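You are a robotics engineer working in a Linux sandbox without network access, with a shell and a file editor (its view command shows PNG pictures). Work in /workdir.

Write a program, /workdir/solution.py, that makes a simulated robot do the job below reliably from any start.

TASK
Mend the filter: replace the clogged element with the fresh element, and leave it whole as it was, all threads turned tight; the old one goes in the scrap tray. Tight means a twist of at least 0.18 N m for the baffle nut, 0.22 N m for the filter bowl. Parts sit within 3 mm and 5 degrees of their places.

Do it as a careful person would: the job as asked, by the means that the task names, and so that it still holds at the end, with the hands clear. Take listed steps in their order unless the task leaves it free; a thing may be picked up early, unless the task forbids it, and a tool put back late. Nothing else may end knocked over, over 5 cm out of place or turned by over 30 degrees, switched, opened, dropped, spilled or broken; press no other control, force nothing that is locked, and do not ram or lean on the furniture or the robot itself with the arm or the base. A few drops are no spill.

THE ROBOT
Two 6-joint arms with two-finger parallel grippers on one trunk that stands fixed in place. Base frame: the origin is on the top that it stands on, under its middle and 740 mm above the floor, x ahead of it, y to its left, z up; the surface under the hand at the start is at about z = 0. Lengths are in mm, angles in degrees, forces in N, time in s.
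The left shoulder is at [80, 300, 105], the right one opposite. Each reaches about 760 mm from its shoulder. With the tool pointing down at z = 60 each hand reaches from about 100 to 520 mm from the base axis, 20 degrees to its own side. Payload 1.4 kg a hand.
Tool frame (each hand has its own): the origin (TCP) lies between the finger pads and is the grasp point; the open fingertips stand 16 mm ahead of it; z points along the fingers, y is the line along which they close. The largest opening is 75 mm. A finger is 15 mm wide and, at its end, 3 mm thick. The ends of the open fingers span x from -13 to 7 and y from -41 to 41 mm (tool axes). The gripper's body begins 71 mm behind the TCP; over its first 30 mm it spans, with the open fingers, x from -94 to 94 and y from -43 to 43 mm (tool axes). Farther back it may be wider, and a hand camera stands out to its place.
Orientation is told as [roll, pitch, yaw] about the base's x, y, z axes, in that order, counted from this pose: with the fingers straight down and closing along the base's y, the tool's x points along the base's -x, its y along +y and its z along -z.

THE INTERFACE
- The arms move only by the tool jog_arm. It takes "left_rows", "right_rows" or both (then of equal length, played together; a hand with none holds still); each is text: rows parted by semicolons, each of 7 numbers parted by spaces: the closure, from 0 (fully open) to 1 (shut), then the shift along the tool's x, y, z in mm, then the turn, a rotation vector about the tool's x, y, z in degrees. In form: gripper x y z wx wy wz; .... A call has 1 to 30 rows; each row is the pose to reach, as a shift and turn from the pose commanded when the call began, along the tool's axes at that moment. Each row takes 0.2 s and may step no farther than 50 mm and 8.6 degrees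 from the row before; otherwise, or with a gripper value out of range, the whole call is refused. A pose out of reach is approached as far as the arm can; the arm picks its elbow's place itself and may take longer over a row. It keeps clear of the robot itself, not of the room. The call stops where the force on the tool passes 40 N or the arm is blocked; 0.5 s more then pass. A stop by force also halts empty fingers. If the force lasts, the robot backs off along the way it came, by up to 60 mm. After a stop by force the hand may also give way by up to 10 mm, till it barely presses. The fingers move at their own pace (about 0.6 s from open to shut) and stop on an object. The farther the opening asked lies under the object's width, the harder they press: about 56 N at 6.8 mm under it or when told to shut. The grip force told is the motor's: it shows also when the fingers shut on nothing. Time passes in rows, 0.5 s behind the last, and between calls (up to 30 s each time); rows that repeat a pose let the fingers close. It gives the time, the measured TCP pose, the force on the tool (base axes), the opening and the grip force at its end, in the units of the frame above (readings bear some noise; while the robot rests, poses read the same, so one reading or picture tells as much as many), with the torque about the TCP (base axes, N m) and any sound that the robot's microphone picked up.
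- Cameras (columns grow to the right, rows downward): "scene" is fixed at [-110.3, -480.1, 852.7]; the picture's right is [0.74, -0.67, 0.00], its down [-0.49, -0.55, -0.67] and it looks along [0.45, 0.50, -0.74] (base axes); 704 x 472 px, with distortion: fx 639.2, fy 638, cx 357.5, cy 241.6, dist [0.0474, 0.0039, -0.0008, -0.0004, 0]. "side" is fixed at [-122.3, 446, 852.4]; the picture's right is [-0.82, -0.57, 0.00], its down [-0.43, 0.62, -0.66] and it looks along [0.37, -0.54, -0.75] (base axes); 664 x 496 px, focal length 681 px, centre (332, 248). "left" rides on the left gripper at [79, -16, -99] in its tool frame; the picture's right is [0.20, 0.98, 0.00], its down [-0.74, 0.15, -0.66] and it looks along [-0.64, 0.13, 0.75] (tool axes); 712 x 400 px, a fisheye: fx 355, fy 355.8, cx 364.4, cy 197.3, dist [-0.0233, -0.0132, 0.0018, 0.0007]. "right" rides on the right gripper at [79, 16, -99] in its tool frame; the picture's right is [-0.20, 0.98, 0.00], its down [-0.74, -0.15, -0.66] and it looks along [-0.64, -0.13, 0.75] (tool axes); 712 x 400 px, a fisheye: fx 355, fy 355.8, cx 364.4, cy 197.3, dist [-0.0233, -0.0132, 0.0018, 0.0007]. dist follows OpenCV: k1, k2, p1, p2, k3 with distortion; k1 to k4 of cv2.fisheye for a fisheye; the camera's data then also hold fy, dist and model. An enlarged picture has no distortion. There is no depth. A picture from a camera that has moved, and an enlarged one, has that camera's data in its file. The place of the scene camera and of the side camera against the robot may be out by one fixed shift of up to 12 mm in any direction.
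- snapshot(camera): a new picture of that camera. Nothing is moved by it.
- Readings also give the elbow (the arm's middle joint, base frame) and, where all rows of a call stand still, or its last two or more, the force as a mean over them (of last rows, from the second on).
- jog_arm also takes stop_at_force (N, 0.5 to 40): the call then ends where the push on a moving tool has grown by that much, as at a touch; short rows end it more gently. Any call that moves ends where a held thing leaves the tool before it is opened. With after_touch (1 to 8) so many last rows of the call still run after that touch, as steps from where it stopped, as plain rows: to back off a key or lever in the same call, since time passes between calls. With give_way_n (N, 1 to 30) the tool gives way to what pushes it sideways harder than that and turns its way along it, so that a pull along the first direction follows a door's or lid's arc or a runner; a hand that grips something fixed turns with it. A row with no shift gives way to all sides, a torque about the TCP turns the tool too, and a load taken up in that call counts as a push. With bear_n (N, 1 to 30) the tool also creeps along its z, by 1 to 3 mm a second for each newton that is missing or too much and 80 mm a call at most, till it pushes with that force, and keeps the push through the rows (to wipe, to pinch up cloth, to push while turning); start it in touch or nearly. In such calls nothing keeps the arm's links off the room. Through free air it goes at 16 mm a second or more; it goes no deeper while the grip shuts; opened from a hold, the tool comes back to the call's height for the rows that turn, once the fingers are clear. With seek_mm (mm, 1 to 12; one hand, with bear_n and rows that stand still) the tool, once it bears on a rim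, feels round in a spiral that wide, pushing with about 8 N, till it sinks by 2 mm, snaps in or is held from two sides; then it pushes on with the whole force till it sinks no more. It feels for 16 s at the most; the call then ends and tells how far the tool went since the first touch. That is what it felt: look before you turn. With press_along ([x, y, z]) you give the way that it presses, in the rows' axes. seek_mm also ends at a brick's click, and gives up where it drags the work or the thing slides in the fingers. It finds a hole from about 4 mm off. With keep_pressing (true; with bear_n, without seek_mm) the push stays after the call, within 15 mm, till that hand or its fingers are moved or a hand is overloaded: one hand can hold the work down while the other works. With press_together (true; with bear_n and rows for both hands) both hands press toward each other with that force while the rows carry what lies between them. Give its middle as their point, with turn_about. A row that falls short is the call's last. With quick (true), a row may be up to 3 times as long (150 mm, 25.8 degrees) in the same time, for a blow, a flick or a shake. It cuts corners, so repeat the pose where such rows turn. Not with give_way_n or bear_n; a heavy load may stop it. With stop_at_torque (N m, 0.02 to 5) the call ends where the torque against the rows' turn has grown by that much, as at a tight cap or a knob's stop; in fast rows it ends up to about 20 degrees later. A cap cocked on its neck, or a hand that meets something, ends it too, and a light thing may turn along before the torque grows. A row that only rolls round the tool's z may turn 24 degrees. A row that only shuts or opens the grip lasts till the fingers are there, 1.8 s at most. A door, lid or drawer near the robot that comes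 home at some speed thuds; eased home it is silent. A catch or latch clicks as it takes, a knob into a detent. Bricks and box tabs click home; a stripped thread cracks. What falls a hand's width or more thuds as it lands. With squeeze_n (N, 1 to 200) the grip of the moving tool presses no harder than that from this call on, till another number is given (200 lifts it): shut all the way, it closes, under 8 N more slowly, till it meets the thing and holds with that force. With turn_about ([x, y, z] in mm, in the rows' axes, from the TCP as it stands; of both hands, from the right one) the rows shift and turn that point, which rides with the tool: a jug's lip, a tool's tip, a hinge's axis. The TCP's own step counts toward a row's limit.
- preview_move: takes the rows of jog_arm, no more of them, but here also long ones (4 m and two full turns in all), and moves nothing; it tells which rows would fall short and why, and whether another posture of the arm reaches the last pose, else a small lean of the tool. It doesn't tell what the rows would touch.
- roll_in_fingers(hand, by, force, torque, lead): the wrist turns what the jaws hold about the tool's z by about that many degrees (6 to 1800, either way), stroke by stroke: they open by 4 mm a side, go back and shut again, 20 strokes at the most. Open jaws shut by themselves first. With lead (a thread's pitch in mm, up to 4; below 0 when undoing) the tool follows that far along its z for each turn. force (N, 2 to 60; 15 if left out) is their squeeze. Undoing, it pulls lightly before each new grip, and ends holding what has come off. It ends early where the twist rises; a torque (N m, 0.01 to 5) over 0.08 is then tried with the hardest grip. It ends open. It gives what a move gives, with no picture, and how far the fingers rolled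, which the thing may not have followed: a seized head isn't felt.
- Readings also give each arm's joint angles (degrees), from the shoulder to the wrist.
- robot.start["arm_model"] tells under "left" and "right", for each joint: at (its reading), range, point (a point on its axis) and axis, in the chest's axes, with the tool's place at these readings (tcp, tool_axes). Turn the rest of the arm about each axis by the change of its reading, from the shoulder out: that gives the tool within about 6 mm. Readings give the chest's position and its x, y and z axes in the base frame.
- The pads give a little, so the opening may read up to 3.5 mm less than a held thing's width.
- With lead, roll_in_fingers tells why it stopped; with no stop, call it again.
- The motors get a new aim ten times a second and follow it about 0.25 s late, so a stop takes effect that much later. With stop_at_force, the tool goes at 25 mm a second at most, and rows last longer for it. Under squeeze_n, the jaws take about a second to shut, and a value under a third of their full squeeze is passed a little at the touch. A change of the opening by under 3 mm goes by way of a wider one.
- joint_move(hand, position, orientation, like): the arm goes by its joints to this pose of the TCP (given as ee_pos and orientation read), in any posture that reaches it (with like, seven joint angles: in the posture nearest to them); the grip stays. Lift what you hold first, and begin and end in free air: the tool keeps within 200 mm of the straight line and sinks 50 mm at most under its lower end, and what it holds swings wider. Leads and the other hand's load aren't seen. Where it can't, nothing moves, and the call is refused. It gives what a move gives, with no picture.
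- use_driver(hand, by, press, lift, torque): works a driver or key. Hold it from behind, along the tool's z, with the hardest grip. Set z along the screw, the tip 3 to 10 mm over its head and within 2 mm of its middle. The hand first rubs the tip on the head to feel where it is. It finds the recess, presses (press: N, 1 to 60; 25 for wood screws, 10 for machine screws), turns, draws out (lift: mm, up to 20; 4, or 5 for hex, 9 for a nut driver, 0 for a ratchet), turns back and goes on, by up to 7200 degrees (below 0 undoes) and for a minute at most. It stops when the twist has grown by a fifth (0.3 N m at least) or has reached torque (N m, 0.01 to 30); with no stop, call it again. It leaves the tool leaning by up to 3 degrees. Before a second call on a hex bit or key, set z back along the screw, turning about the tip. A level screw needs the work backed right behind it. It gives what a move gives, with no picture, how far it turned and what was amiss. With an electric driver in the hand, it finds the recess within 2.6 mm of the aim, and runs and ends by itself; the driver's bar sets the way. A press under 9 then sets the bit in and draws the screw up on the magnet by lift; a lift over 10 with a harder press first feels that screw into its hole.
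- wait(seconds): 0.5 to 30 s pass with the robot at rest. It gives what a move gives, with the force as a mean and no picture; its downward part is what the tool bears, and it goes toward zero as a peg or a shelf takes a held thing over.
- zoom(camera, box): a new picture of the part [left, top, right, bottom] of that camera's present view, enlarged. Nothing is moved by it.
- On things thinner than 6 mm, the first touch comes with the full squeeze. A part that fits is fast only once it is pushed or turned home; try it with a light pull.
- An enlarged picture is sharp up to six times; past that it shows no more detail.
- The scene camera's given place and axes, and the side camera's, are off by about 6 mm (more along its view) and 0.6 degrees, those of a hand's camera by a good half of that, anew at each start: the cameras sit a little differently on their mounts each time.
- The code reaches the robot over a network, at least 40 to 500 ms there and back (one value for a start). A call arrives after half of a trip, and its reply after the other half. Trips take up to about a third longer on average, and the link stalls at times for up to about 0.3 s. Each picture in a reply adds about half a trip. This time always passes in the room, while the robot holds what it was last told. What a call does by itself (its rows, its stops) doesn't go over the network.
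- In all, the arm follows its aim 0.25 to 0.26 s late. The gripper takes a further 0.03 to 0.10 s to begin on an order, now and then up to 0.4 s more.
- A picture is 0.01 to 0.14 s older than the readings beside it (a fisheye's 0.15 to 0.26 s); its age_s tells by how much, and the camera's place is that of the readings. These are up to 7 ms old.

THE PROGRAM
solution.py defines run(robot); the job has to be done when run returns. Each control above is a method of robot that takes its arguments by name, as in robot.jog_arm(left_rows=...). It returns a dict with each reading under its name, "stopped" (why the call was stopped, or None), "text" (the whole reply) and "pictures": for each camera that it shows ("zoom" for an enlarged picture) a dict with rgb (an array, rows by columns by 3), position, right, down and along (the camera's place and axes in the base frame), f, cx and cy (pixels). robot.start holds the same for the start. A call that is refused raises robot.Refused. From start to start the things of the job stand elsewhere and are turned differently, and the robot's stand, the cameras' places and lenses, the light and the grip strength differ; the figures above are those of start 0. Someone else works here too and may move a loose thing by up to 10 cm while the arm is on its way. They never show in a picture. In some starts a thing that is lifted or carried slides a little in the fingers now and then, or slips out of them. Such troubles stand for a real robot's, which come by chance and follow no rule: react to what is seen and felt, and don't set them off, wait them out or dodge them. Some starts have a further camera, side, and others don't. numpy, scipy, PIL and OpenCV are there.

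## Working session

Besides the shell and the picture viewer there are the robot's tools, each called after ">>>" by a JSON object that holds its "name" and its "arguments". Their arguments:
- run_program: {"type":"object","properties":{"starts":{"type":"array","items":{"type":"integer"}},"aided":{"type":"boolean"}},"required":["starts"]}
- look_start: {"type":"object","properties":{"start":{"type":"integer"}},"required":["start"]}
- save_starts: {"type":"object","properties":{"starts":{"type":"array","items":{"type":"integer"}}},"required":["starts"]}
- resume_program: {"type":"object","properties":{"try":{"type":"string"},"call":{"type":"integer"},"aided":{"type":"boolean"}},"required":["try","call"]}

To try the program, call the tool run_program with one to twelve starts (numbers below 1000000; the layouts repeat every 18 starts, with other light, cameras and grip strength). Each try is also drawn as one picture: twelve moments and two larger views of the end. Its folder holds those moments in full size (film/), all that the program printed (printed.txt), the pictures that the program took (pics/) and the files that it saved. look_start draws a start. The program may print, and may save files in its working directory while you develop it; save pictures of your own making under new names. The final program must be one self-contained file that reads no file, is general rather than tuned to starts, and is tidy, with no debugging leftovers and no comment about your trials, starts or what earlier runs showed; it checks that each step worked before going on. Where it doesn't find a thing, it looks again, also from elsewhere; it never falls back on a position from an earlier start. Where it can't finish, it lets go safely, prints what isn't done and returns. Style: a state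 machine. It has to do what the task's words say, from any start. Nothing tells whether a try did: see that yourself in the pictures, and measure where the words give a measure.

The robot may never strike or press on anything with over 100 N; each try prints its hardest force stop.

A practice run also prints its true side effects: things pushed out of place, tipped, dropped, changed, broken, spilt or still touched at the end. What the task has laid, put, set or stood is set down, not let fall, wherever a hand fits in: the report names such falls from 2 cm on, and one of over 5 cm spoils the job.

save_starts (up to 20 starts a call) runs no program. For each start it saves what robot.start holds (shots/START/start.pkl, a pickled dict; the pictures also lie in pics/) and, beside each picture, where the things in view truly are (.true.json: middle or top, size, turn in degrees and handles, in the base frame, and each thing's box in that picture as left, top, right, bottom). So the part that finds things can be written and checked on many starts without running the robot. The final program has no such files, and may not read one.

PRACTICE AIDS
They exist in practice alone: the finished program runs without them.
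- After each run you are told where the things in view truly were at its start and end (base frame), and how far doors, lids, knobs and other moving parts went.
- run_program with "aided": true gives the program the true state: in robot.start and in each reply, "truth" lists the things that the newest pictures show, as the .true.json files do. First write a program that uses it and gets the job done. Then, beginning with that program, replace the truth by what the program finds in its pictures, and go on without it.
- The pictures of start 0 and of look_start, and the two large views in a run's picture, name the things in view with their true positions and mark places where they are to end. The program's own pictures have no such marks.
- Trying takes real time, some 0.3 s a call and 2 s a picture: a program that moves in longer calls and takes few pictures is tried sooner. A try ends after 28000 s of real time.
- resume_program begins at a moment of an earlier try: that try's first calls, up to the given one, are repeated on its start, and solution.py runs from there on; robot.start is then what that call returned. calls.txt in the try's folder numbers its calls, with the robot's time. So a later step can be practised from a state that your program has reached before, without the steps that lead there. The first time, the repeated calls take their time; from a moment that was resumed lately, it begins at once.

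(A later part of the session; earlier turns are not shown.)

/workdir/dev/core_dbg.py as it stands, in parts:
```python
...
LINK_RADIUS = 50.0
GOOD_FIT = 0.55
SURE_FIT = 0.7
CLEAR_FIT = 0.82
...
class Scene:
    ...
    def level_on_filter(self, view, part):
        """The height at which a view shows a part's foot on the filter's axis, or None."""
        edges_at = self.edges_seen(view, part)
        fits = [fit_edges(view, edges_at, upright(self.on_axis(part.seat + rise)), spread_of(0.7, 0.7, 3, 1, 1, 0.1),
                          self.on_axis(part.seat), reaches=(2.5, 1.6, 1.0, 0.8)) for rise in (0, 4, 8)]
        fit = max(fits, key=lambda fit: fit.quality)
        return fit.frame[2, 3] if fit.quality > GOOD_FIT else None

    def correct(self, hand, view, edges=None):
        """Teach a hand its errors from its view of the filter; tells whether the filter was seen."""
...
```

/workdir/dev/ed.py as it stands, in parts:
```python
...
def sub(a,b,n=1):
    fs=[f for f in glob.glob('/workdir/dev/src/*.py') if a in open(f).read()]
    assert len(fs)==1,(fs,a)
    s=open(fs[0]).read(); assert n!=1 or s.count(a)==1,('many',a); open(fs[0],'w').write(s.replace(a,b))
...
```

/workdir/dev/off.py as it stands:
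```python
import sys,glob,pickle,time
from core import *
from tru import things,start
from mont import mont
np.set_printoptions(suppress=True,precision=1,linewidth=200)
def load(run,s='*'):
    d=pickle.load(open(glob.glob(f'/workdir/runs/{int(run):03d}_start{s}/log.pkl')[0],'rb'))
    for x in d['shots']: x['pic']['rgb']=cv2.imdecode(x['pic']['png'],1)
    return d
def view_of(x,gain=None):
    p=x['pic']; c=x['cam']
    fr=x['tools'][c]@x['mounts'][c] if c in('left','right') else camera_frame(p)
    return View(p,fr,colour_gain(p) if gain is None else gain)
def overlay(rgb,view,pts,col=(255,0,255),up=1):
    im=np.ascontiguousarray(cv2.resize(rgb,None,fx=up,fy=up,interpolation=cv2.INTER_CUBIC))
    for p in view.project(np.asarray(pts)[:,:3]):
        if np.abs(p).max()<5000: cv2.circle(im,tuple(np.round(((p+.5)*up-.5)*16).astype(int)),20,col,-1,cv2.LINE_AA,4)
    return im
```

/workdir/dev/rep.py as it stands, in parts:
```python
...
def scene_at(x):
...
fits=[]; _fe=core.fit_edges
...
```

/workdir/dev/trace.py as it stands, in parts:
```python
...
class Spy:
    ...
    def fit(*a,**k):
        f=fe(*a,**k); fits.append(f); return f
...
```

```bash
cd /workdir/dev; sed -n 291,530p src/06*.py; cat trace.py; cat build.sh sl.sh
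```

```text
                            return
                        break
        scene.ruled_out[thing].clear()
        raise Setback(f"the {thing.name} is not to be seen")

    # ------------------------------------------------------------ taking and placing

    def grips(self, part, destination):
        """The ways to take a part up, best first; those that do not serve at its destination count for less."""
        scene, stances = self.scene, []
        if part.fallen:
            return ranked(stance for hand in self.hands for stance in scene.fallen_stances(hand, part))
        foot = part.frame[:3, 3]
        for hand, tilt in product(self.hands, TILTS):
            hold = part.hold(tilt)
            here = scene.stances(hand, part, hold, foot)
            there = here and scene.stances(hand, part, hold, destination)
            reach = np.linalg.norm([foot, destination] - hand.chain.base, axis=1).mean()
            penalty = 0.09 * abs(tilt) + 0.008 * reach + 3 * self.failures[part, hand, tilt] + (0 if there else 9)
            ceiling = min(there[0].merit, ROOMY) if there else ROOMY
            stances += [stance._replace(merit=min(stance.merit, ceiling) + 0.01 * stance.merit - penalty) for stance in here]
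        return ranked(stances)

    def reach_for(self, part, destination):
        """Bring a hand's open fingers over a part; gives the stance."""
        stance = self.approach(self.grips(part, destination), part.lift, part.opening)
        self.last_grip = part, stance.hand, round(tilt_of(stance.hold))
        return stance

    def descend_on(self, hand, part, grasp):
        self.move(hand, hand.between(hand.tool, hand.within_reach(raised(grasp, 0.7 * part.lift)), 10))
        self.move(hand, hand.between(hand.tool, grasp, 5), stop_at_force=GUARD_FORCE)

    def grip(self, hand, part, grasp, squeeze):
        """Shut the fingers on a part that they are round."""
        hand.settle(grasp, 2.5 if part.mounted else 1.5)
        hand.close(squeeze)
        if abs(hand.opening - (part.waist[1] if part.fallen else part.width)) > 3.5:
            raise Setback(f"the grip on the {part.name} is {hand.opening:.0f} mm wide")
        across = hand.tool[:3, 1]
        hand.take(part, pose(across * (across @ (hand.tool - part.frame)[:3, 3])) @ part.frame)

    def grip_mounted(self, part, destination):
        """Grip a part that is on the filter; gives the stance."""
        self.scene.mount(part)
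        stance = self.reach_for(part, destination)
        hand, grasp = stance.hand, stance.frame @ stance.hold
        if not self.take_bearings(hand):
            raise Setback(f"the {hand.side} hand does not see the filter")
        self.descend_on(hand, part, grasp)
        self.take_bearings(hand)
        self.grip(hand, part, grasp, part.squeeze)
        return stance

    def pick_up(self, part, destination):
        """Take a part from the table, unless it is found not to be where it was."""
        stance, before = self.reach_for(part, destination), part.frame
        hand = stance.hand
        if self.look_at(hand, part):
            grasp = part.frame @ np.linalg.inv(before) @ stance.frame @ stance.hold
            if "fall short" not in hand.preview(grasp[None]):
                self.descend_on(hand, part, grasp)
                self.grip(hand, part, grasp, part.squeeze)
                self.lift(hand, 40)
                self.scene.gauge(hand)

    def fetch(self, part, destination):
        """Get a part into a hand, with a hold that serves at its destination; gives the hand."""
        for _ in range(12):
            hand = self.holder(part)
            if part.mounted:
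                self.lift_off(self.grip_mounted(part, destination).hand)
            elif not hand:
                self.pick_up(part, destination)
            elif abs(excess_tilt(hand.hold)) > 8 or not self.scene.stances(hand, part, hand.hold, destination):
                self.park(hand)
            else:
                return hand
        raise Setback(f"no hand can carry the {part.name} to its place")

    def lift_off(self, hand):
        """Lift a loose part clear of the filter."""
        part = hand.load
        part.mounted = False
        for _ in range(3):
            if part.frame[2, 3] > part.clear - 3:
                return
            self.lift(hand, part.clear - part.frame[2, 3] + 1)
            self.scene.gauge(hand)

    def lower(self, hand, frame):
        """Bring the load down until it rests at about a pose; gives how much higher it rests."""
        part = hand.load
        near = raised(frame, 4) @ hand.hold
        self.move(hand, hand.between(hand.tool, near, 8), stop_at_force=GUARD_FORCE)
        hand.settle(near, 1.0)
        self.check(hand, hand.jog(np.zeros((10, 6)), **hand.bear(4)))
        return part.frame[2, 3] - frame[2, 3]

    def let_go(self, hand):
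        """Open the fingers and draw them up clear of what they held."""
        part = hand.load
        hand.open(part.opening if part else FULL_OPENING)
        if part and part.mounted:
            self.scene.mount(part)
        self.lift(hand, part.lift if part else 45)

    def set_down(self, hand, frame):
        part = hand.load
        self.scene.gauge(hand)
        if self.lower(hand, frame) > 9:
            self.lift(hand, 40)
            raise Setback(f"something lies under the {part.name}")
        self.let_go(hand)
        part.frame = upright(frame[:3, 3] * [1, 1, 0])
        self.look_at(hand, part)

    def park(self, hand):
        """Set the load down as nearly upright as the fingers can lean; it rights itself when let go."""
        leaning = pose(axes=rotation(excess_tilt(hand.hold) * Y))
        leaning = raised(leaning, -apply(leaning, hand.load.skin())[:, 2].min())
        self.set_down(hand, self.approach(self.scene.parking(hand, leaning @ hand.hold), 35).frame @ leaning)

    def put_on(self, part):
        """Bring a part down over the stem until it rests on its seat or on its thread; gives the hand."""
        scene, seat = self.scene, self.scene.on_axis(part.seat)
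        hand = self.fetch(part, seat)
        home = self.approach(scene.stances(hand, part, hand.hold, seat), part.clear - part.seat).frame
        if not self.take_bearings(hand):
            self.park(hand)
            raise Setback(f"the {hand.side} hand does not see the filter")
        scene.gauge(hand)
        hand.settle(hand.within_reach(raised(home, part.clear - part.seat) @ hand.hold), 1.5)
        part.backed_off = part.thread.whole if part.thread else 0.0
        if self.lower(hand, raised(home, part.level - part.seat)) > (7 if part.thread else 11):
            self.lift_off(hand)
            raise Setback(f"the {part.name} does not go down on the filter")
        part.mounted = True
        return hand

    # ------------------------------------------------------------ threads

    def turn(self, hand, yaw, step=7.9, **options):
        """Turn the gripped part along its thread until the tool has a yaw; gives why it stopped, or None."""
        part, start = hand.load, hand.yaw
        turns = np.linspace(0, yaw - start, int(np.ceil(abs(yaw - start) / step)) + 1)[1:]
        rises = np.outer(turns / 360 * part.thread.pitch, Z)
        tools = displacement(np.c_[rises, np.outer(turns, Z)], self.scene.on_axis(0)) @ hand.tool
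        stopped = hand.follow(tools, quick=step > 8, **options)
        part.backed_off += hand.yaw - start
        self.check(hand, None)
        return stopped

    def regrip(self, hand, hold, yaw, squeeze, look):
        """Let go of a part on the filter, swing round it and grip it again."""
        part = hand.load
        hand.open(part.opening)
        self.scene.mount(part)
        grasps = upright(part.frame[:3, 3], np.linspace(hand.yaw, yaw, int(abs(yaw - hand.yaw) / 22) + 2)[1:]) @ hold
        self.check(hand, hand.follow(grasps, hold=2, quick=True))
        if look:
            self.take_bearings(hand)
        self.grip(hand, part, grasps[-1], squeeze)

    def comes_up(self, hand):
        """Pull lightly at the gripped part; tells whether it follows."""
        before = hand.tool[2, 3]
        self.check(hand, hand.go(raised(hand.tool, 12), 5, hold=2))
        if hand.tool[2, 3] - before > 3.5:
            return True
        self.check(hand, hand.go(raised(hand.tool, -12), 10))
        return False

    def set_aside(self, part):
        hand = self.unscrew(part) if part.mounted else self.holder(part)
        if hand:
            self.park(hand)

    def unscrew(self, part):
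        """Turn a part back stroke by stroke until it comes off; gives the hand."""
        _, hand, _, hold = self.grip_mounted(part, self.scene.on_axis(part.seat))
        low, high, _ = self.scene.stroke(hand, part, hold)
        for count in range(1, int(2 * part.thread.whole / (high - low))):
            self.check(hand, self.turn(hand, high, 7.9 if count == 1 else 15))
            if part.backed_off > 0.9 * part.thread.whole and self.comes_up(hand):
                self.lift_off(hand)
                return hand
            self.regrip(hand, hold, low, part.squeeze, count % 6 == 0)
        raise Setback(f"the {part.name} does not come off")

    def screw_on(self, part):
        """Set a part on its thread, run it down stroke by stroke and tighten it."""
        scene, whole = self.scene, part.thread.whole
        hand = self.grip_mounted(part, scene.on_axis(part.seat)).hand if part.mounted else self.put_on(part)
        hold = part.hold(tilt_of(hand.hold))
        low, high, _ = scene.stroke(hand, part, hold)
        if part.backed_off > whole - 90:
            if hand.yaw < low + 40:
                self.regrip(hand, hold, high, part.squeeze, False)
            self.check(hand, self.turn(hand, low, **hand.bear(4)))
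            if self.comes_up(hand):
                self.lift_off(hand)
                raise Setback(f"the thread of the {part.name} has not caught")
        frictions = [0.0]
        for count in range(int(2 * whole / (high - low))):
            self.regrip(hand, hold, high, part.squeeze, count % 6 == 0)
            near = part.backed_off < high - low + 120
            if not self.turn(hand, low, 7.9 if near else 15, stop_at_torque=0.1 if near else 0.2):
                frictions.append(hand.twist)
            elif self.tighten(hand, hold, min((low + high) / 2 + 40, high), np.median(frictions)):
                jammed = part.backed_off > whole / 3
                self.let_go(hand)
                if jammed:
                    self.unscrew(part)
                    raise Setback(f"the {part.name} has jammed short of its seat")
                return
        raise Setback(f"the {part.name} does not come tight")

    def tighten(self, hand, hold, yaw, friction):
        """Turn a seated part on in small steps; tells whether the twist has risen to what is wanted."""
        part = hand.load
        self.regrip(hand, hold, yaw, FIRM_SQUEEZE, False)
        twists = []
        for _ in range(24):
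            self.check(hand, self.turn(hand, hand.yaw - 3.5, hold=3))
            twists.append(hand.twist - max(friction, 0.0))
            if np.mean(twists[-2:]) > max(part.thread.torque, np.mean(twists[:2]) + 0.12):
                return True
        return False


def run(robot):
    Job(robot).run()


# ---- development only
import pickle, time, traceback
np.set_printoptions(suppress=True, precision=1, linewidth=220)
def say(*a):
    with open('log.txt','a') as f: print(*a,file=f)
_print=print
class Spy:
    """records pictures and the truth"""
    def __init__(s,robot):
        s.robot=robot; s.start=robot.start; s.Refused=robot.Refused; s.last=robot.start; s.shots=[]; s.n=0; s.truth={}; s.note(robot.start); s.job=None; s.prof={}; s.t0=time.time(); s.stack=[]
    def note(s,r):
        for t in r.get('truth',[]):
            if 'centre' in t: s.truth[t['name']]=t
    def __getattr__(s,name):
        def call(**kw):
            t=time.time(); r=getattr(s.robot,name)(**kw); s.n+=1; s.note(r); k=(name,any(h.load is not None for h in s.job.hands),s.stack[0][:5] if s.stack else ''); s.prof[k]=s.prof.get(k,0)+np.array([1,time.time()-t,r.get('clock',s.last['clock'])-s.last['clock']])
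            if 'right_ee_pos' in r: s.last=r
            if name in('snapshot','zoom'):
                p=dict(r['pictures']['zoom' if name=='zoom' else kw['camera']]); p['png']=cv2.imencode('.png',p.pop('rgb'))[1]; J=s.job
                s.shots.append(dict(n=s.n,cam=kw['camera'],pic=p,stack=list(s.stack),truth=dict(s.truth),hands={h.side:dict(tool=h.tool,mount=h.mount,gain=h.gain,errors=h.errors.copy(),spread=h.spread.copy(),reading=h.reading,opening=h.opening,hold=h.hold,load=h.load and h.load.name) for h in J.hands},frames={t.name:t.frame for t in J.scene.things}))
            elif name=='preview_move':
                if 'fall short' in r['text']: say('     pv',s.n,r['text'].split('(')[1][:150])
            elif r.get('stopped'): say('     !',s.n,r['stopped'][:110])
            extra=[l for l in r.get('text','').split('\n') if 'sound' in l or 'hear' in l]
            if extra: say('     sound',s.n,extra)
            return r
        return call
    def save(s): pickle.dump(dict(shots=s.shots),open('log.pkl','wb'))
def run(robot):
    spy=Spy(robot); J=spy.job=Job(spy); S=J.scene; t0=time.process_time()
    def rel(name):
        t=spy.truth.get(name); F=spy.F
        return None if t is None or F is None else '%s t%s'%(np.array(t['centre'],float)-F,t.get('tilt'))
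    spy.F=np.array([*spy.truth['filter bowl']['centre'][:2],0.]) if 'filter bowl' in spy.truth else None
    def mine(t):
        return None if t.frame is None or S.filter.frame is None else '%s t%.0f'%(apply(t.frame,[getattr(t,'height',0)/2*Z])[0]-S.on_axis(0),slant(t.frame))
    def hs(h):
        p=h.tool[:3,3]-(S.on_axis(0) if S.filter.frame is not None else 0)
        return '%s%s y%.0f l%.0f w%.1f F%s Mz%.2f'%(h.side[0].upper(),p,wrapped(yaw_of(h.tool)),180-slant(h.tool),h.opening,np.array(spy.last[h.side+'_ft_force']).round().astype(int),h.twist)
    def brief(v):
        if isinstance(v,Thing): return v.name.split()[v.name[:2] in('fi','ba','sc') and ' ' in v.name]
        if isinstance(v,(bool,np.bool_,str)): return str(v)[:30]
        if isinstance(v,(int,float)): return '%.1f'%v
        if isinstance(v,Fit): return 'q%.2f n%d'%(v.quality,v.count)
        return ''
    fits=[]; fe=fit_edges
    def fit(*a,**k):
        f=fe(*a,**k); fits.append(f); return f
    globals()['fit_edges']=fit
    def wrap(o,name):
        f=getattr(o,name)
        def g(*a,**k):
            spy.stack.append(name); h=next((x for x in a if isinstance(x,Hand)),o if isinstance(o,Hand) else None); th=next((x for x in a if isinstance(x,Thing)),h and h.load); before=h and h.tool; hold=h and h.hold; del fits[:]; out='!'
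            try:
                out=f(*a,**k); return out
            finally:
                spy.stack.pop(); line=[spy.n,'%.0fs'%spy.last['clock'],name,brief(th),brief(out)]
                if name=='approach' and out!='!': line+=[out.hand.side,'tilt %.0f aside %.0f merit %.0f rank %d'%(tilt_of(out.hold),wrapped(bearing(out.frame[:3,0])-out.hand.azimuth(out.frame[:3,3])),out.merit,[x is out for x in a[0]].index(True))]
                if name=='find_fingers': line+=[h.mount[:3,3]]
                elif h: line+=[hs(h)]
                if name=='correct': line+=['d',difference(h.tool,before)]
                if name in('gauge','grip') and h.load: line+=['hold',h.hold[:3,3],'%.0f %.0f'%tuple(np.degrees(h.hold[:2,2]))]
                if name in('correct','gauge','look_at','spot') and fits: line+=[brief(fits[-1])]
                if name in('gauge','look_at','spot') and th: line+=['me',mine(th),'true',rel(th.name)]
                if name=='turn' and th: line+=['b%.0f g%.0f'%(th.backed_off,spy.last[h.side+'_gripper_force'])]
                say(*line)
        setattr(o,name,g)
    for n in 'approach look_at find grip lift lower turn comes_up tighten let_go'.split(): wrap(J,n)
    for n in 'correct gauge spot'.split(): wrap(S,n)
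    for h in J.hands: wrap(h,'find_fingers')
    mv=J.move
    def move(h,tools,**k):
        try: mv(h,tools,**k)
        finally:
            d=difference(h.tool,tools[-1])
            if np.abs(d[:3]).max()>7 or np.abs(d[3:]).max()>4: say('     miss',spy.n,spy.stack[-1],d,[k for k in spy.last if k[:4] not in('left','righ','ches') and k not in('clock','text','stopped','truth','pictures')])
    J.move=move
    for k,f in list(J.states.items()):
        def w(k=k,f=f):
            say('==',k.name,spy.n,'cpu %.0f'%(time.process_time()-t0)); spy.stack=[k.name]
            try: return f()
            except (Setback,spy.Refused) as e: say('SETBACK',spy.n,e); raise
        J.states[k]=w
    try: J.run()
    except Exception: say(traceback.format_exc()); _print('CRASH')
    finally: say('END',spy.n,spy.last['clock'],time.ctime(spy.t0),time.ctime()); spy.save()
#!/bin/bash
# build.sh [tail files...]: core + optional development tails -> solution.py
cd /workdir/dev
cat src/*.py "$@" > ../solution.py; cp ../solution.py core_dbg.py; cat src/*.py > core.py
python3 -c "import ast;ast.parse(open('/workdir/solution.py').read())"
#!/bin/bash
# sl.sh RUN START from to : compact log lines between two call numbers
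awk -v a=${3:-0} -v b=${4:-99999} '{n=$1; if($1=="!"||$1=="pv"||$1=="miss"||$1=="sound"||$1=="SETBACK")n=$2; if($1=="==")n=$3; if(n+0>=a&&n+0<=b)print}' /workdir/runs/$(printf %03d $1)_start$2/log.txt | sed -E 's/ +/ /g; s/\[ /[/g; s/; the commanded.*//' | cut -c1-${5:-190}
```

```bash
cd /workdir/dev; cat rep.py; echo ------; cat t23.py; echo -----; cat ed.py; ls /workdir/runs | tail -30
```

```text
"""replay helpers for trace logs"""
from off import *
import core
class R: pass
_S={}
def scene_at(x):
    if 'S' not in _S:
        r=R(); r.start=start(0); _S['S']=Scene([Hand(r,k) for k in('right','left')])
    S=_S['S']
    for t in S.things:
        if t.name not in('shoulder','mast'): t.frame=x['frames'].get(t.name)
    for h in S.hands:
        d=x['hands'][h.side]; h.mount=d['mount'].copy(); h.gain=d['gain']; h.errors=d['errors'].copy(); h.spread=d['spread'].copy(); h.reading=d['reading']; h.opening=d['opening']; h.hold=d['hold']
        h.load=next((p for p in S.parts if p.name==d['load']),None); h.angles=h.chain.inverse(h.reading[None])[0][0]; h.locate()
        h.errors[9:12]+=(d['tool']-h.tool)[:3,3]; h.errors[12:]+=difference(d['tool'],h.tool)[3:]; h.locate()
    h=next((h for h in S.hands if h.side==x['cam']),None); p=x['pic']
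    v=View(p,h.tool@h.mount,h.gain) if h else View(p,camera_frame(p),colour_gain(p))
    if h: h.zoom=lambda pts:v
    return S,h,v
def shot(d,n): return next(x for x in d['shots'] if x['n']==n)
fits=[]; _fe=core.fit_edges
def _fit(view,edges_at,*a,**k):
    f=_fe(view,edges_at,*a,**k); fits.append((f,edges_at(f.frame))); return f
core.fit_edges=_fit
def drawn(x,v,edges,size=520):
    rgb=x['pic']['rgb']; up=size/max(rgb.shape[:2]); im=np.ascontiguousarray(cv2.resize(rgb,None,fx=up,fy=up,interpolation=cv2.INTER_AREA if up<1 else cv2.INTER_CUBIC))
    if edges is None or not len(edges): return im
    px,nm=edges_in_picture(v,edges); sc=v.pixels_per_mm(edges[:,:3].mean(0)); off,st=nearest_steps(v,edges[:,9].astype(int),px,nm,max(2,.8*sc)); ok=(abs(off)<max(1,.55*sc))&(st>.02)
    for p,o in zip(px,ok):
        if np.abs(p).max()<5000: cv2.circle(im,tuple(np.round(((p+.5)*up-.5)*16).astype(int)),20,(0,255,0) if o else(255,0,255),-1,cv2.LINE_AA,4)
    return im
def show(run,s,ns,cols=3,size=520):
    d=load(run,s); ims=[]; tags=[]
    for n in ns:
        x=shot(d,n); S,h,v=scene_at(x); del fits[:]; st=x['stack']; fr=v.frame.copy()
        if 'gauge' in st: r=S.gauge(h)
        elif 'look_at' in st:
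            c=v.on_level([v.size/2],15)[0]; th=min([t for t in [S.tray,*S.parts] if t.frame is not None and t is not h.load],key=lambda t:np.linalg.norm(t.frame[:3,3]-c)+(t is S.tray and not h.load)*30); r=S.match(v,th,[th.frame],18)
        elif S.filter.frame is not None: r=S.correct(h,v,whole_filter_edges if st[0]=='SURVEY' else None)
        v.frame=fr; f,e=fits[-1] if fits else(None,None)
        ims.append(drawn(x,v,e,size)); tags.append('%d %s '%(n,st[-1])+('q%.2f n%d'%(f.quality,f.count) if f else ''))
    mont(ims,cols=cols,tags=tags)
if __name__=='__main__': show(sys.argv[1],sys.argv[2],eval(sys.argv[3]),*[int(a) for a in sys.argv[4:]])
------
"re-evaluate gauge / look_at views of logged runs: quality and error against the truth"
from rep import *
import sys,glob
res={}
for f in sys.argv[1:]:
  for dn in sorted(glob.glob('/workdir/runs/%s*'%f)):
    run,s=dn.split('/')[-1].split('_start'); d=load(run,s); F=None
    for x in d['shots']:
        st=x['stack']
        if F is None and 'filter bowl' in x['truth']: F=np.array([*x['truth']['filter bowl']['centre'][:2],0.])
        if not st or st[-1] not in('gauge','look_at') or 'snapshot' in x['pic'].get('model','') or x['pic'].get('model')=='fisheye': continue
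        S,h,v=scene_at(x); del fits[:]
        if st[-1]=='gauge': th=h.load; S.gauge(h); f=fits[-1][0]
        else:
            c=v.on_level([v.size/2],15)[0]; th=min([t for t in [S.tray,*S.parts] if t.frame is not None and t is not h.load],key=lambda t:np.linalg.norm(t.frame[:3,3]-c)+(t is S.tray and not h.load)*30)
            S.match(v,th,[th.frame],18)
            if not fits: continue
            f=max([a for a,_ in fits],key=lambda a:a.count)
        if th is S.tray: continue
        e=apply(f.frame,[th.height/2*Z])[0]-S.on_axis(0)-(np.array(x['truth'][th.name]['centre'])-F)
        res.setdefault((th.name,st[-1]),[]).append([f.quality,*e])
for k,a in sorted(res.items()):
    a=np.array(a); print(k,len(a),'q %.2f min %.2f'%(a[:,0].mean(),a[:,0].min()),'err',a[:,1:].mean(0).round(1),a[:,1:].std(0).round(1))
-----
import glob
def sub(a,b,n=1):
    fs=[f for f in glob.glob('/workdir/dev/src/*.py') if a in open(f).read()]
    assert len(fs)==1,(fs,a)
    s=open(fs[0]).read(); assert n!=1 or s.count(a)==1,('many',a); open(fs[0],'w').write(s.replace(a,b))
def cut(a,z,b):
    "replace from a up to (not including) z"
    fs=[f for f in glob.glob('/workdir/dev/src/*.py') if a in open(f).read()]
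    assert len(fs)==1,(fs,a)
    s=open(fs[0]).read(); assert s.count(a)==1,('many',a); i=s.index(a); j=s.index(z,i+1) if z else len(s); open(fs[0],'w').write(s[:i]+b+s[j:])
021_start1
023_start11
023_start12
023_start16
023_start2
023_start4
023_start8
024_start0
025_start1
025_start11
025_start17
025_start2
025_start3
025_start7
026_start17
027_start17
028_start38
028_start39
028_start40
028_start41
028_start42
028_start44
028_start45
028_start46
028_start47
028_start48
028_start49
028_start53
029_start3
029_start5
```

```bash
cd /workdir/dev; cat > t30.py <<'E'
"level_on_filter for each part, in every filter view of logged runs; present vs absent"
from rep import *
import sys,glob
res={}
for f in sys.argv[1:]:
  for dn in sorted(glob.glob('/workdir/runs/%s*'%f)):
    run,s=dn.split('/')[-1].split('_start'); d=load(run,s); F=None
    for x in d['shots']:
        st=x['stack']
        if F is None and 'filter bowl' in x['truth']: F=np.array([*x['truth']['filter bowl']['centre'][:2],0.])
        if not st or st[0]=='SURVEY' or len(st)>1 or x['pic'].get('model')=='fisheye': continue
        S,h,v=scene_at(x)
        if not S.correct(h,v): continue
        out=[]
        for p in S.parts:
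            t=x['truth'].get(p.name); c=np.array(t['centre'])-F
            on=np.hypot(*c[:2])<6; 
            if on and c[2]-p.height/2>p.seat+14: continue
            keep=p.frame; p.frame=None; del fits[:]
            S.level_on_filter(v,p); p.frame=keep
            f=max([a for a,_ in fits],key=lambda a:a.quality)
            res.setdefault((st[0],p.name,bool(on)),[]).append([f.quality,f.count,f.frame[2,3]-(c[2]-p.height/2 if on else p.seat)])
for k,a in sorted(res.items()):
    a=np.array(a); print(k,len(a),'q',np.percentile(a[:,0],[0,25,50,75,100]).round(2),'n',np.percentile(a[:,1],[0,50,100]),'dz',np.percentile(a[:,2],[0,50,100]).round(1))
E
time python3 t30.py 028_start38 028_start39 028_start44 028_start47
```

```text
('FIT_BOWL', 'baffle nut', True) 8 q [0.  0.  0.  0.2 0.9] n [ 0.  0. 15.] dz [-0.1  0.   1.2]
('FIT_BOWL', 'clogged element', False) 8 q [0.  0.  0.  0.1 0.5] n [ 0.  0. 16.] dz [-1.9  0.   0. ]
('FIT_BOWL', 'filter bowl', True) 4 q [0.8 0.8 0.9 0.9 0.9] n [75. 86. 98.] dz [-0.1  0.3  0.4]
('FIT_BOWL', 'fresh element', True) 8 q [0.  0.  0.2 0.6 0.7] n [ 0.  4. 26.] dz [-1.8  0.   7.8]
('FIT_FRESH', 'baffle nut', False) 5 q [0.1 0.1 0.1 0.1 0.2] n [3. 4. 7.] dz [-0.6  7.8  8.8]
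('FIT_FRESH', 'clogged element', False) 5 q [0.1 0.2 0.2 0.2 0.3] n [10. 13. 17.] dz [4.4 5.3 9.3]
('FIT_FRESH', 'filter bowl', False) 5 q [0.1 0.1 0.1 0.2 0.2] n [ 8. 15. 19.] dz [-2.3 -1.7  0.6]
('FIT_NUT', 'baffle nut', True) 9 q [0.9 0.9 0.9 0.9 1. ] n [51. 55. 60.] dz [-2.2 -1.1  0.1]
('FIT_NUT', 'clogged element', False) 13 q [0.3 0.5 0.6 0.7 0.7] n [10. 23. 33.] dz [-2.1 -0.   6.3]
('FIT_NUT', 'filter bowl', False) 13 q [0.1 0.1 0.1 0.1 0.2] n [ 6. 13. 18.] dz [-3.7 -1.4  9.3]
('FIT_NUT', 'fresh element', True) 13 q [0.6 0.8 0.9 0.9 0.9] n [21. 34. 51.] dz [-1.9  1.4  3. ]
('REMOVE_BOWL', 'baffle nut', True) 12 q [0. 0. 0. 0. 0.] n [0. 0. 0.] dz [0. 0. 0.]
('REMOVE_BOWL', 'clogged element', True) 12 q [0. 0. 0. 0. 0.] n [0. 0. 0.] dz [0. 0. 0.]
('REMOVE_BOWL', 'filter bowl', True) 12 q [0.8 0.8 0.9 0.9 1. ] n [ 72.  89. 102.] dz [-0.2  0.5  1. ]
('REMOVE_BOWL', 'fresh element', False) 12 q [0. 0. 0. 0. 0.] n [0. 0. 0.] dz [0. 0. 0.]
('REMOVE_NUT', 'baffle nut', True) 18 q [0.7 0.8 0.8 0.9 1. ] n [40.  51.5 60. ] dz [-0.5  0.3  1.1]
('REMOVE_NUT', 'clogged element', True) 18 q [0.3 0.4 0.5 0.6 0.7] n [ 6. 18. 33.] dz [-1.1  1.8  6.1]
('REMOVE_NUT', 'filter bowl', False) 18 q [0.1 0.1 0.1 0.2 0.2] n [ 6.  11.5 24. ] dz [-2.5 -1.3  9.6]
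('REMOVE_NUT', 'fresh element', False) 18 q [0.3 0.3 0.3 0.4 0.5] n [10. 13. 21.] dz [-1.   1.6  6.7]
('SCRAP_CLOGGED', 'baffle nut', False) 8 q [0.1 0.1 0.2 0.3 0.3] n [ 8.  10.5 21. ] dz [ 2.9  3.9 10.1]
('SCRAP_CLOGGED', 'clogged element', True) 8 q [0.6 0.6 0.7 0.7 0.8] n [47. 53. 59.] dz [-0.1  0.1  1. ]
('SCRAP_CLOGGED', 'filter bowl', False) 8 q [0.1 0.1 0.2 0.2 0.2] n [ 7. 17. 26.] dz [-2.6 -1.   5.3]
('SCRAP_CLOGGED', 'fresh element', False) 8 q [0.5 0.5 0.6 0.6 0.7] n [41.  45.5 50. ] dz [-0.2  0.2  1.1]
real	2m14.654s
user	2m14.265s
sys	0m0.457s
```

```bash
cd /workdir/dev; python3 - <<'E'
from ed import *
sub("return fit.frame[2, 3] if fit.quality > GOOD_FIT else None","return fit.frame[2, 3] if fit.quality > FAIR_FIT and fit.count >= 20 else None")
sub("GOOD_FIT = 0.55\n","FAIR_FIT = 0.45\nGOOD_FIT = 0.55\n")
E
./build.sh trace.py
```

```text
(no output)
```

>>> {"name": "run_program", "arguments": {"starts": [54,55,56,60,61,65,66,67,68,69,70,71], "aided": true}}

```text
start 54: the program ran to its end; ended at 884 s after 411 calls; force stops 0; side effects: none; picture: runs/030_start54/film.png
truly, at the start (base frame, mm): fresh element middle [205.0, 34.0, 20.0], turned 14.0 degrees; baffle nut middle [280.0, -60.0, 99.0], turned -90.0 degrees; filter bowl middle [280.0, -60.0, 99.0], turned -90.0 degrees; clogged element middle [280.0, -60.0, 70.0], turned -90.0 degrees; scrap tray top [290.0, 160.0, 4.0], turned -90.0 degrees; leaflet middle [521.0, -170.0, 133.0], turned -87.0 degrees; scrap tray middle [290.0, 160.0, 13.0], turned -90.0 degrees
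truly, at the end (base frame, mm): fresh element middle [280.0, -60.0, 70.0], turned -25.0 degrees; baffle nut middle [280.0, -60.0, 99.0], turned -12.0 degrees; filter bowl middle [280.0, -60.0, 99.0], turned 0.0 degrees; clogged element middle [289.0, 162.0, 24.0], turned -63.0 degrees; scrap tray top [290.0, 160.0, 4.0], turned -90.0 degrees; scrap tray middle [290.0, 160.0, 13.0], turned -90.0 degrees; leaflet middle [521.0, -170.0, 133.0], turned -87.0 degrees
The filter is mended.

start 55: the program ran to its end; ended at 510 s after 246 calls; force stops 0; side effects: none; picture: runs/030_start55/film.png
truly, at the start (base frame, mm): fresh element middle [399.0, -196.0, 20.0], turned -103.0 degrees; baffle nut middle [280.0, -110.0, 99.0], turned -90.0 degrees; filter bowl middle [280.0, -110.0, 99.0], turned -90.0 degrees; clogged element middle [280.0, -110.0, 70.0], turned -90.0 degrees; scrap tray top [290.0, 110.0, 4.0], turned -90.0 degrees; scrap tray middle [290.0, 110.0, 13.0], turned -90.0 degrees; leaflet middle [621.0, -136.0, 133.0], turned -86.0 degrees
truly, at the end (base frame, mm): fresh element middle [463.0, -137.0, 20.0], turned -50.0 degrees; baffle nut middle [133.0, -84.0, 9.0], turned -43.0 degrees; filter bowl middle [379.0, -241.0, 29.0], turned -53.0 degrees; clogged element middle [289.0, 113.0, 24.0], turned -74.0 degrees; scrap tray top [290.0, 110.0, 4.0], turned -90.0 degrees; scrap tray middle [290.0, 110.0, 13.0], turned -90.0 degrees
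Setback in 'take the filter bowl off': the filter bowl has slipped out of the fingers
Setback in 'put the fresh element in': no hand can get there
Setback in 'put the fresh element in': no hand can get there
Setback in 'put the fresh element in': no hand can get there
Setback in 'put the fresh element in': no hand can get there
Setback in 'put the fresh element in': no hand can get there
Setback in 'put the fresh element in': no hand can get there
Not done: put the fresh element in; screw the baffle nut on tight; screw the filter bowl on tight

start 56: the program ran to its end; ended at 809 s after 437 calls; force stops 0; side effects: none; picture: runs/030_start56/film.png
truly, at the start (base frame, mm): fresh element middle [59.0, -68.0, 20.0], turned 98.0 degrees; baffle nut middle [180.0, -10.0, 99.0], turned -90.0 degrees; filter bowl middle [180.0, -10.0, 99.0], turned -90.0 degrees; clogged element middle [180.0, -10.0, 70.0], turned -90.0 degrees; scrap tray top [190.0, 210.0, 4.0], turned -90.0 degrees; scrap tray middle [190.0, 210.0, 13.0], turned -90.0 degrees; leaflet middle [391.0, 44.0, 133.0], turned -85.0 degrees
truly, at the end (base frame, mm): fresh element middle [181.0, -10.0, 70.0], turned 45.0 degrees; baffle nut middle [180.0, -10.0, 99.0], turned 16.0 degrees; filter bowl middle [180.0, -10.0, 99.0], turned 60.0 degrees; clogged element middle [192.0, 210.0, 24.0], turned -47.0 degrees; scrap tray top [190.0, 210.0, 4.0], turned -90.0 degrees; scrap tray middle [190.0, 210.0, 13.0], turned -90.0 degrees; leaflet middle [390.0, 45.0, 133.0], turned -85.0 degrees
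The filter is mended.

start 60: the program ran to its end; ended at 781 s after 418 calls; force stops 0; side effects: none; picture: runs/030_start60/film.png
truly, at the start (base frame, mm): fresh element middle [366.0, -116.0, 20.0], turned 38.0 degrees; baffle nut middle [280.0, -10.0, 99.0], turned -90.0 degrees; filter bowl middle [280.0, -10.0, 99.0], turned -90.0 degrees; clogged element middle [280.0, -10.0, 70.0], turned -90.0 degrees; scrap tray top [290.0, 210.0, 4.0], turned -90.0 degrees; scrap tray middle [290.0, 210.0, 13.0], turned -90.0 degrees; leaflet middle [583.0, -7.0, 133.0], turned -82.0 degrees
truly, at the end (base frame, mm): fresh element middle [279.0, -10.0, 70.0], turned 61.0 degrees; baffle nut middle [280.0, -10.0, 99.0], turned -6.0 degrees; filter bowl middle [280.0, -10.0, 99.0], turned 2.0 degrees; clogged element middle [293.0, 210.0, 24.0], turned -56.0 degrees; scrap tray top [290.0, 210.0, 4.0], turned -90.0 degrees; scrap tray middle [290.0, 210.0, 13.0], turned -90.0 degrees
The filter is mended.

start 61: the program ran to its end; ended at 827 s after 433 calls; force stops 0; side effects: none; picture: runs/030_start61/film.png
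truly, at the start (base frame, mm): fresh element middle [398.0, -97.0, 20.0], turned -66.0 degrees; baffle nut middle [280.0, -110.0, 99.0], turned -90.0 degrees; filter bowl middle [280.0, -110.0, 99.0], turned -90.0 degrees; clogged element middle [280.0, -110.0, 70.0], turned -90.0 degrees; scrap tray top [290.0, 110.0, 4.0], turned -90.0 degrees; leaflet middle [554.0, -220.0, 133.0], turned -91.0 degrees; scrap tray middle [290.0, 110.0, 13.0], turned -90.0 degrees
truly, at the end (base frame, mm): fresh element middle [280.0, -109.0, 70.0], turned -65.0 degrees; baffle nut middle [280.0, -110.0, 99.0], turned -13.0 degrees; filter bowl middle [280.0, -110.0, 99.0], turned 52.0 degrees; clogged element middle [292.0, 113.0, 24.0], turned -72.0 degrees; scrap tray top [290.0, 110.0, 4.0], turned -90.0 degrees; scrap tray middle [290.0, 110.0, 13.0], turned -90.0 degrees; leaflet middle [554.0, -220.0, 133.0], turned -91.0 degrees
The filter is mended.

start 65: the program ran to its end; ended at 777 s after 447 calls; force stops 0; side effects: none; picture: runs/030_start65/film.png
truly, at the start (base frame, mm): fresh element middle [146.0, -235.0, 20.0], turned -163.0 degrees; baffle nut middle [180.0, -60.0, 99.0], turned -90.0 degrees; filter bowl middle [180.0, -60.0, 99.0], turned -90.0 degrees; clogged element middle [180.0, -60.0, 70.0], turned -90.0 degrees; scrap tray top [190.0, 160.0, 4.0], turned -90.0 degrees; leaflet middle [455.0, -118.0, 133.0], turned -85.0 degrees; scrap tray middle [190.0, 160.0, 13.0], turned -90.0 degrees
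truly, at the end (base frame, mm): fresh element middle [180.0, -60.0, 70.0], turned -90.0 degrees; baffle nut middle [180.0, -60.0, 99.0], turned -2.0 degrees; filter bowl middle [180.0, -60.0, 99.0], turned 50.0 degrees; clogged element middle [191.0, 163.0, 24.0], turned -63.0 degrees; scrap tray top [190.0, 160.0, 4.0], turned -90.0 degrees; scrap tray middle [190.0, 160.0, 13.0], turned -90.0 degrees; leaflet middle [455.0, -118.0, 133.0], turned -85.0 degrees
The filter is mended.

start 66: the program ran to its end; ended at 719 s after 399 calls; force stops 0; side effects: none; picture: runs/030_start66/film.png
truly, at the start (base frame, mm): fresh element middle [168.0, -110.0, 20.0], turned 66.0 degrees; baffle nut middle [230.0, 40.0, 99.0], turned -90.0 degrees; filter bowl middle [230.0, 40.0, 99.0], turned -90.0 degrees; clogged element middle [230.0, 40.0, 70.0], turned -90.0 degrees; scrap tray top [240.0, 260.0, 4.0], turned -90.0 degrees; scrap tray middle [240.0, 260.0, 13.0], turned -90.0 degrees; leaflet middle [492.0, -83.0, 133.0], turned -84.0 degrees
truly, at the end (base frame, mm): fresh element middle [230.0, 40.0, 70.0], turned 70.0 degrees; baffle nut middle [230.0, 40.0, 99.0], turned -2.0 degrees; filter bowl middle [230.0, 40.0, 99.0], turned 71.0 degrees; clogged element middle [246.0, 260.0, 24.0], turned -45.0 degrees; scrap tray top [240.0, 260.0, 4.0], turned -90.0 degrees; scrap tray middle [240.0, 260.0, 13.0], turned -90.0 degrees
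The filter is mended.

start 67: the program ran to its end; ended at 898 s after 467 calls; force stops 0; side effects: none; picture: runs/030_start67/film.png
truly, at the start (base frame, mm): fresh element middle [163.0, -80.0, 20.0], turned 19.0 degrees; baffle nut middle [280.0, -110.0, 99.0], turned -90.0 degrees; filter bowl middle [280.0, -110.0, 99.0], turned -90.0 degrees; clogged element middle [280.0, -110.0, 70.0], turned -90.0 degrees; scrap tray top [290.0, 110.0, 4.0], turned -90.0 degrees; scrap tray middle [290.0, 110.0, 13.0], turned -90.0 degrees; leaflet middle [626.0, -180.0, 133.0], turned -84.0 degrees
truly, at the end (base frame, mm): fresh element middle [280.0, -110.0, 70.0], turned -4.0 degrees; baffle nut middle [280.0, -110.0, 99.0], turned -9.0 degrees; filter bowl middle [280.0, -110.0, 99.0], turned 23.0 degrees; clogged element middle [294.0, 116.0, 24.0], turned -73.0 degrees; scrap tray top [290.0, 110.0, 4.0], turned -90.0 degrees; scrap tray middle [290.0, 110.0, 13.0], turned -90.0 degrees
Setback in 'find the filter, the scrap tray and the fresh element': the left hand does not see the filter
The filter is mended.

start 68: the program ran to its end; ended at 790 s after 399 calls; force stops 0; side effects: none; picture: runs/030_start68/film.png
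truly, at the start (base frame, mm): fresh element middle [355.0, 11.0, 20.0], turned -61.0 degrees; baffle nut middle [280.0, -60.0, 99.0], turned -90.0 degrees; filter bowl middle [280.0, -60.0, 99.0], turned -90.0 degrees; clogged element middle [280.0, -60.0, 70.0], turned -90.0 degrees; scrap tray top [290.0, 160.0, 4.0], turned -90.0 degrees; scrap tray middle [290.0, 160.0, 13.0], turned -90.0 degrees; leaflet middle [536.0, -121.0, 133.0], turned -90.0 degrees
truly, at the end (base frame, mm): fresh element middle [280.0, -59.0, 70.0], turned -9.0 degrees; baffle nut middle [280.0, -60.0, 99.0], turned -6.0 degrees; filter bowl middle [280.0, -60.0, 99.0], turned 58.0 degrees; clogged element middle [290.0, 160.0, 24.0], turned -63.0 degrees; scrap tray top [290.0, 160.0, 4.0], turned -90.0 degrees; scrap tray middle [290.0, 160.0, 13.0], turned -90.0 degrees
The filter is mended.

start 69: the program ran to its end; ended at 1025 s after 523 calls; force stops 0; side effects: none; picture: runs/030_start69/film.png
truly, at the start (base frame, mm): fresh element middle [224.0, -187.0, 20.0], turned -71.0 degrees; baffle nut middle [230.0, -60.0, 99.0], turned -90.0 degrees; filter bowl middle [230.0, -60.0, 99.0], turned -90.0 degrees; clogged element middle [230.0, -60.0, 70.0], turned -90.0 degrees; scrap tray top [240.0, 160.0, 4.0], turned -90.0 degrees; leaflet middle [490.0, -196.0, 133.0], turned -96.0 degrees; scrap tray middle [240.0, 160.0, 13.0], turned -90.0 degrees
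truly, at the end (base frame, mm): fresh element middle [229.0, -60.0, 70.0], turned -51.0 degrees; baffle nut middle [230.0, -60.0, 99.0], turned 4.0 degrees; filter bowl middle [230.0, -60.0, 99.0], turned 55.0 degrees; clogged element middle [243.0, 160.0, 24.0], turned -62.0 degrees; scrap tray top [240.0, 160.0, 4.0], turned -90.0 degrees; scrap tray middle [240.0, 160.0, 13.0], turned -90.0 degrees; leaflet middle [490.0, -196.0, 133.0], turned -96.0 degrees
Setback in 'find the filter, the scrap tray and the fresh element': the fresh element is not to be seen
The filter is mended.

start 70: the program ran to its end; ended at 755 s after 406 calls; force stops 0; side effects: none; picture: runs/030_start70/film.png
truly, at the start (base frame, mm): fresh element middle [397.0, -87.0, 20.0], turned -129.0 degrees; baffle nut middle [280.0, -110.0, 99.0], turned -90.0 degrees; filter bowl middle [280.0, -110.0, 99.0], turned -90.0 degrees; clogged element middle [280.0, -110.0, 70.0], turned -90.0 degrees; scrap tray top [290.0, 110.0, 4.0], turned -90.0 degrees; scrap tray middle [290.0, 110.0, 13.0], turned -90.0 degrees; leaflet middle [591.0, -10.0, 133.0], turned -107.0 degrees
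truly, at the end (base frame, mm): fresh element middle [280.0, -110.0, 70.0], turned -141.0 degrees; baffle nut middle [280.0, -110.0, 99.0], turned -6.0 degrees; filter bowl middle [280.0, -110.0, 99.0], turned 50.0 degrees; clogged element middle [290.0, 111.0, 24.0], turned -134.0 degrees; scrap tray top [290.0, 110.0, 4.0], turned -90.0 degrees; scrap tray middle [290.0, 110.0, 13.0], turned -90.0 degrees
The filter is mended.

start 71: the program ran to its end; ended at 497 s after 536 calls; force stops 0; side effects: none; picture: runs/030_start71/film.png
truly, at the start (base frame, mm): fresh element middle [137.0, -254.0, 20.0], turned -75.0 degrees; baffle nut middle [280.0, -60.0, 99.0], turned -90.0 degrees; filter bowl middle [280.0, -60.0, 99.0], turned -90.0 degrees; clogged element middle [280.0, -60.0, 70.0], turned -90.0 degrees; scrap tray top [290.0, 160.0, 4.0], turned -90.0 degrees; scrap tray middle [290.0, 160.0, 13.0], turned -90.0 degrees; leaflet middle [606.0, -99.0, 133.0], turned -96.0 degrees
truly, at the end (base frame, mm): fresh element middle [137.0, -254.0, 20.0], turned -75.0 degrees; baffle nut middle [138.0, -86.0, 9.0], turned -49.0 degrees; filter bowl middle [285.0, -250.0, 49.0], turned -69.0 degrees; clogged element middle [292.0, 161.0, 24.0], turned -64.0 degrees; scrap tray top [290.0, 160.0, 4.0], turned -90.0 degrees; scrap tray middle [290.0, 160.0, 13.0], turned -90.0 degrees
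Setback in 'put the fresh element in': no hand can get there
Setback in 'put the fresh element in': no hand can get there
Setback in 'put the fresh element in': no hand can get there
Setback in 'put the fresh element in': no hand can get there
Setback in 'put the fresh element in': no hand can get there
Setback in 'put the fresh element in': no hand can get there
Not done: put the fresh element in; screw the baffle nut on tight; screw the filter bowl on tight
```

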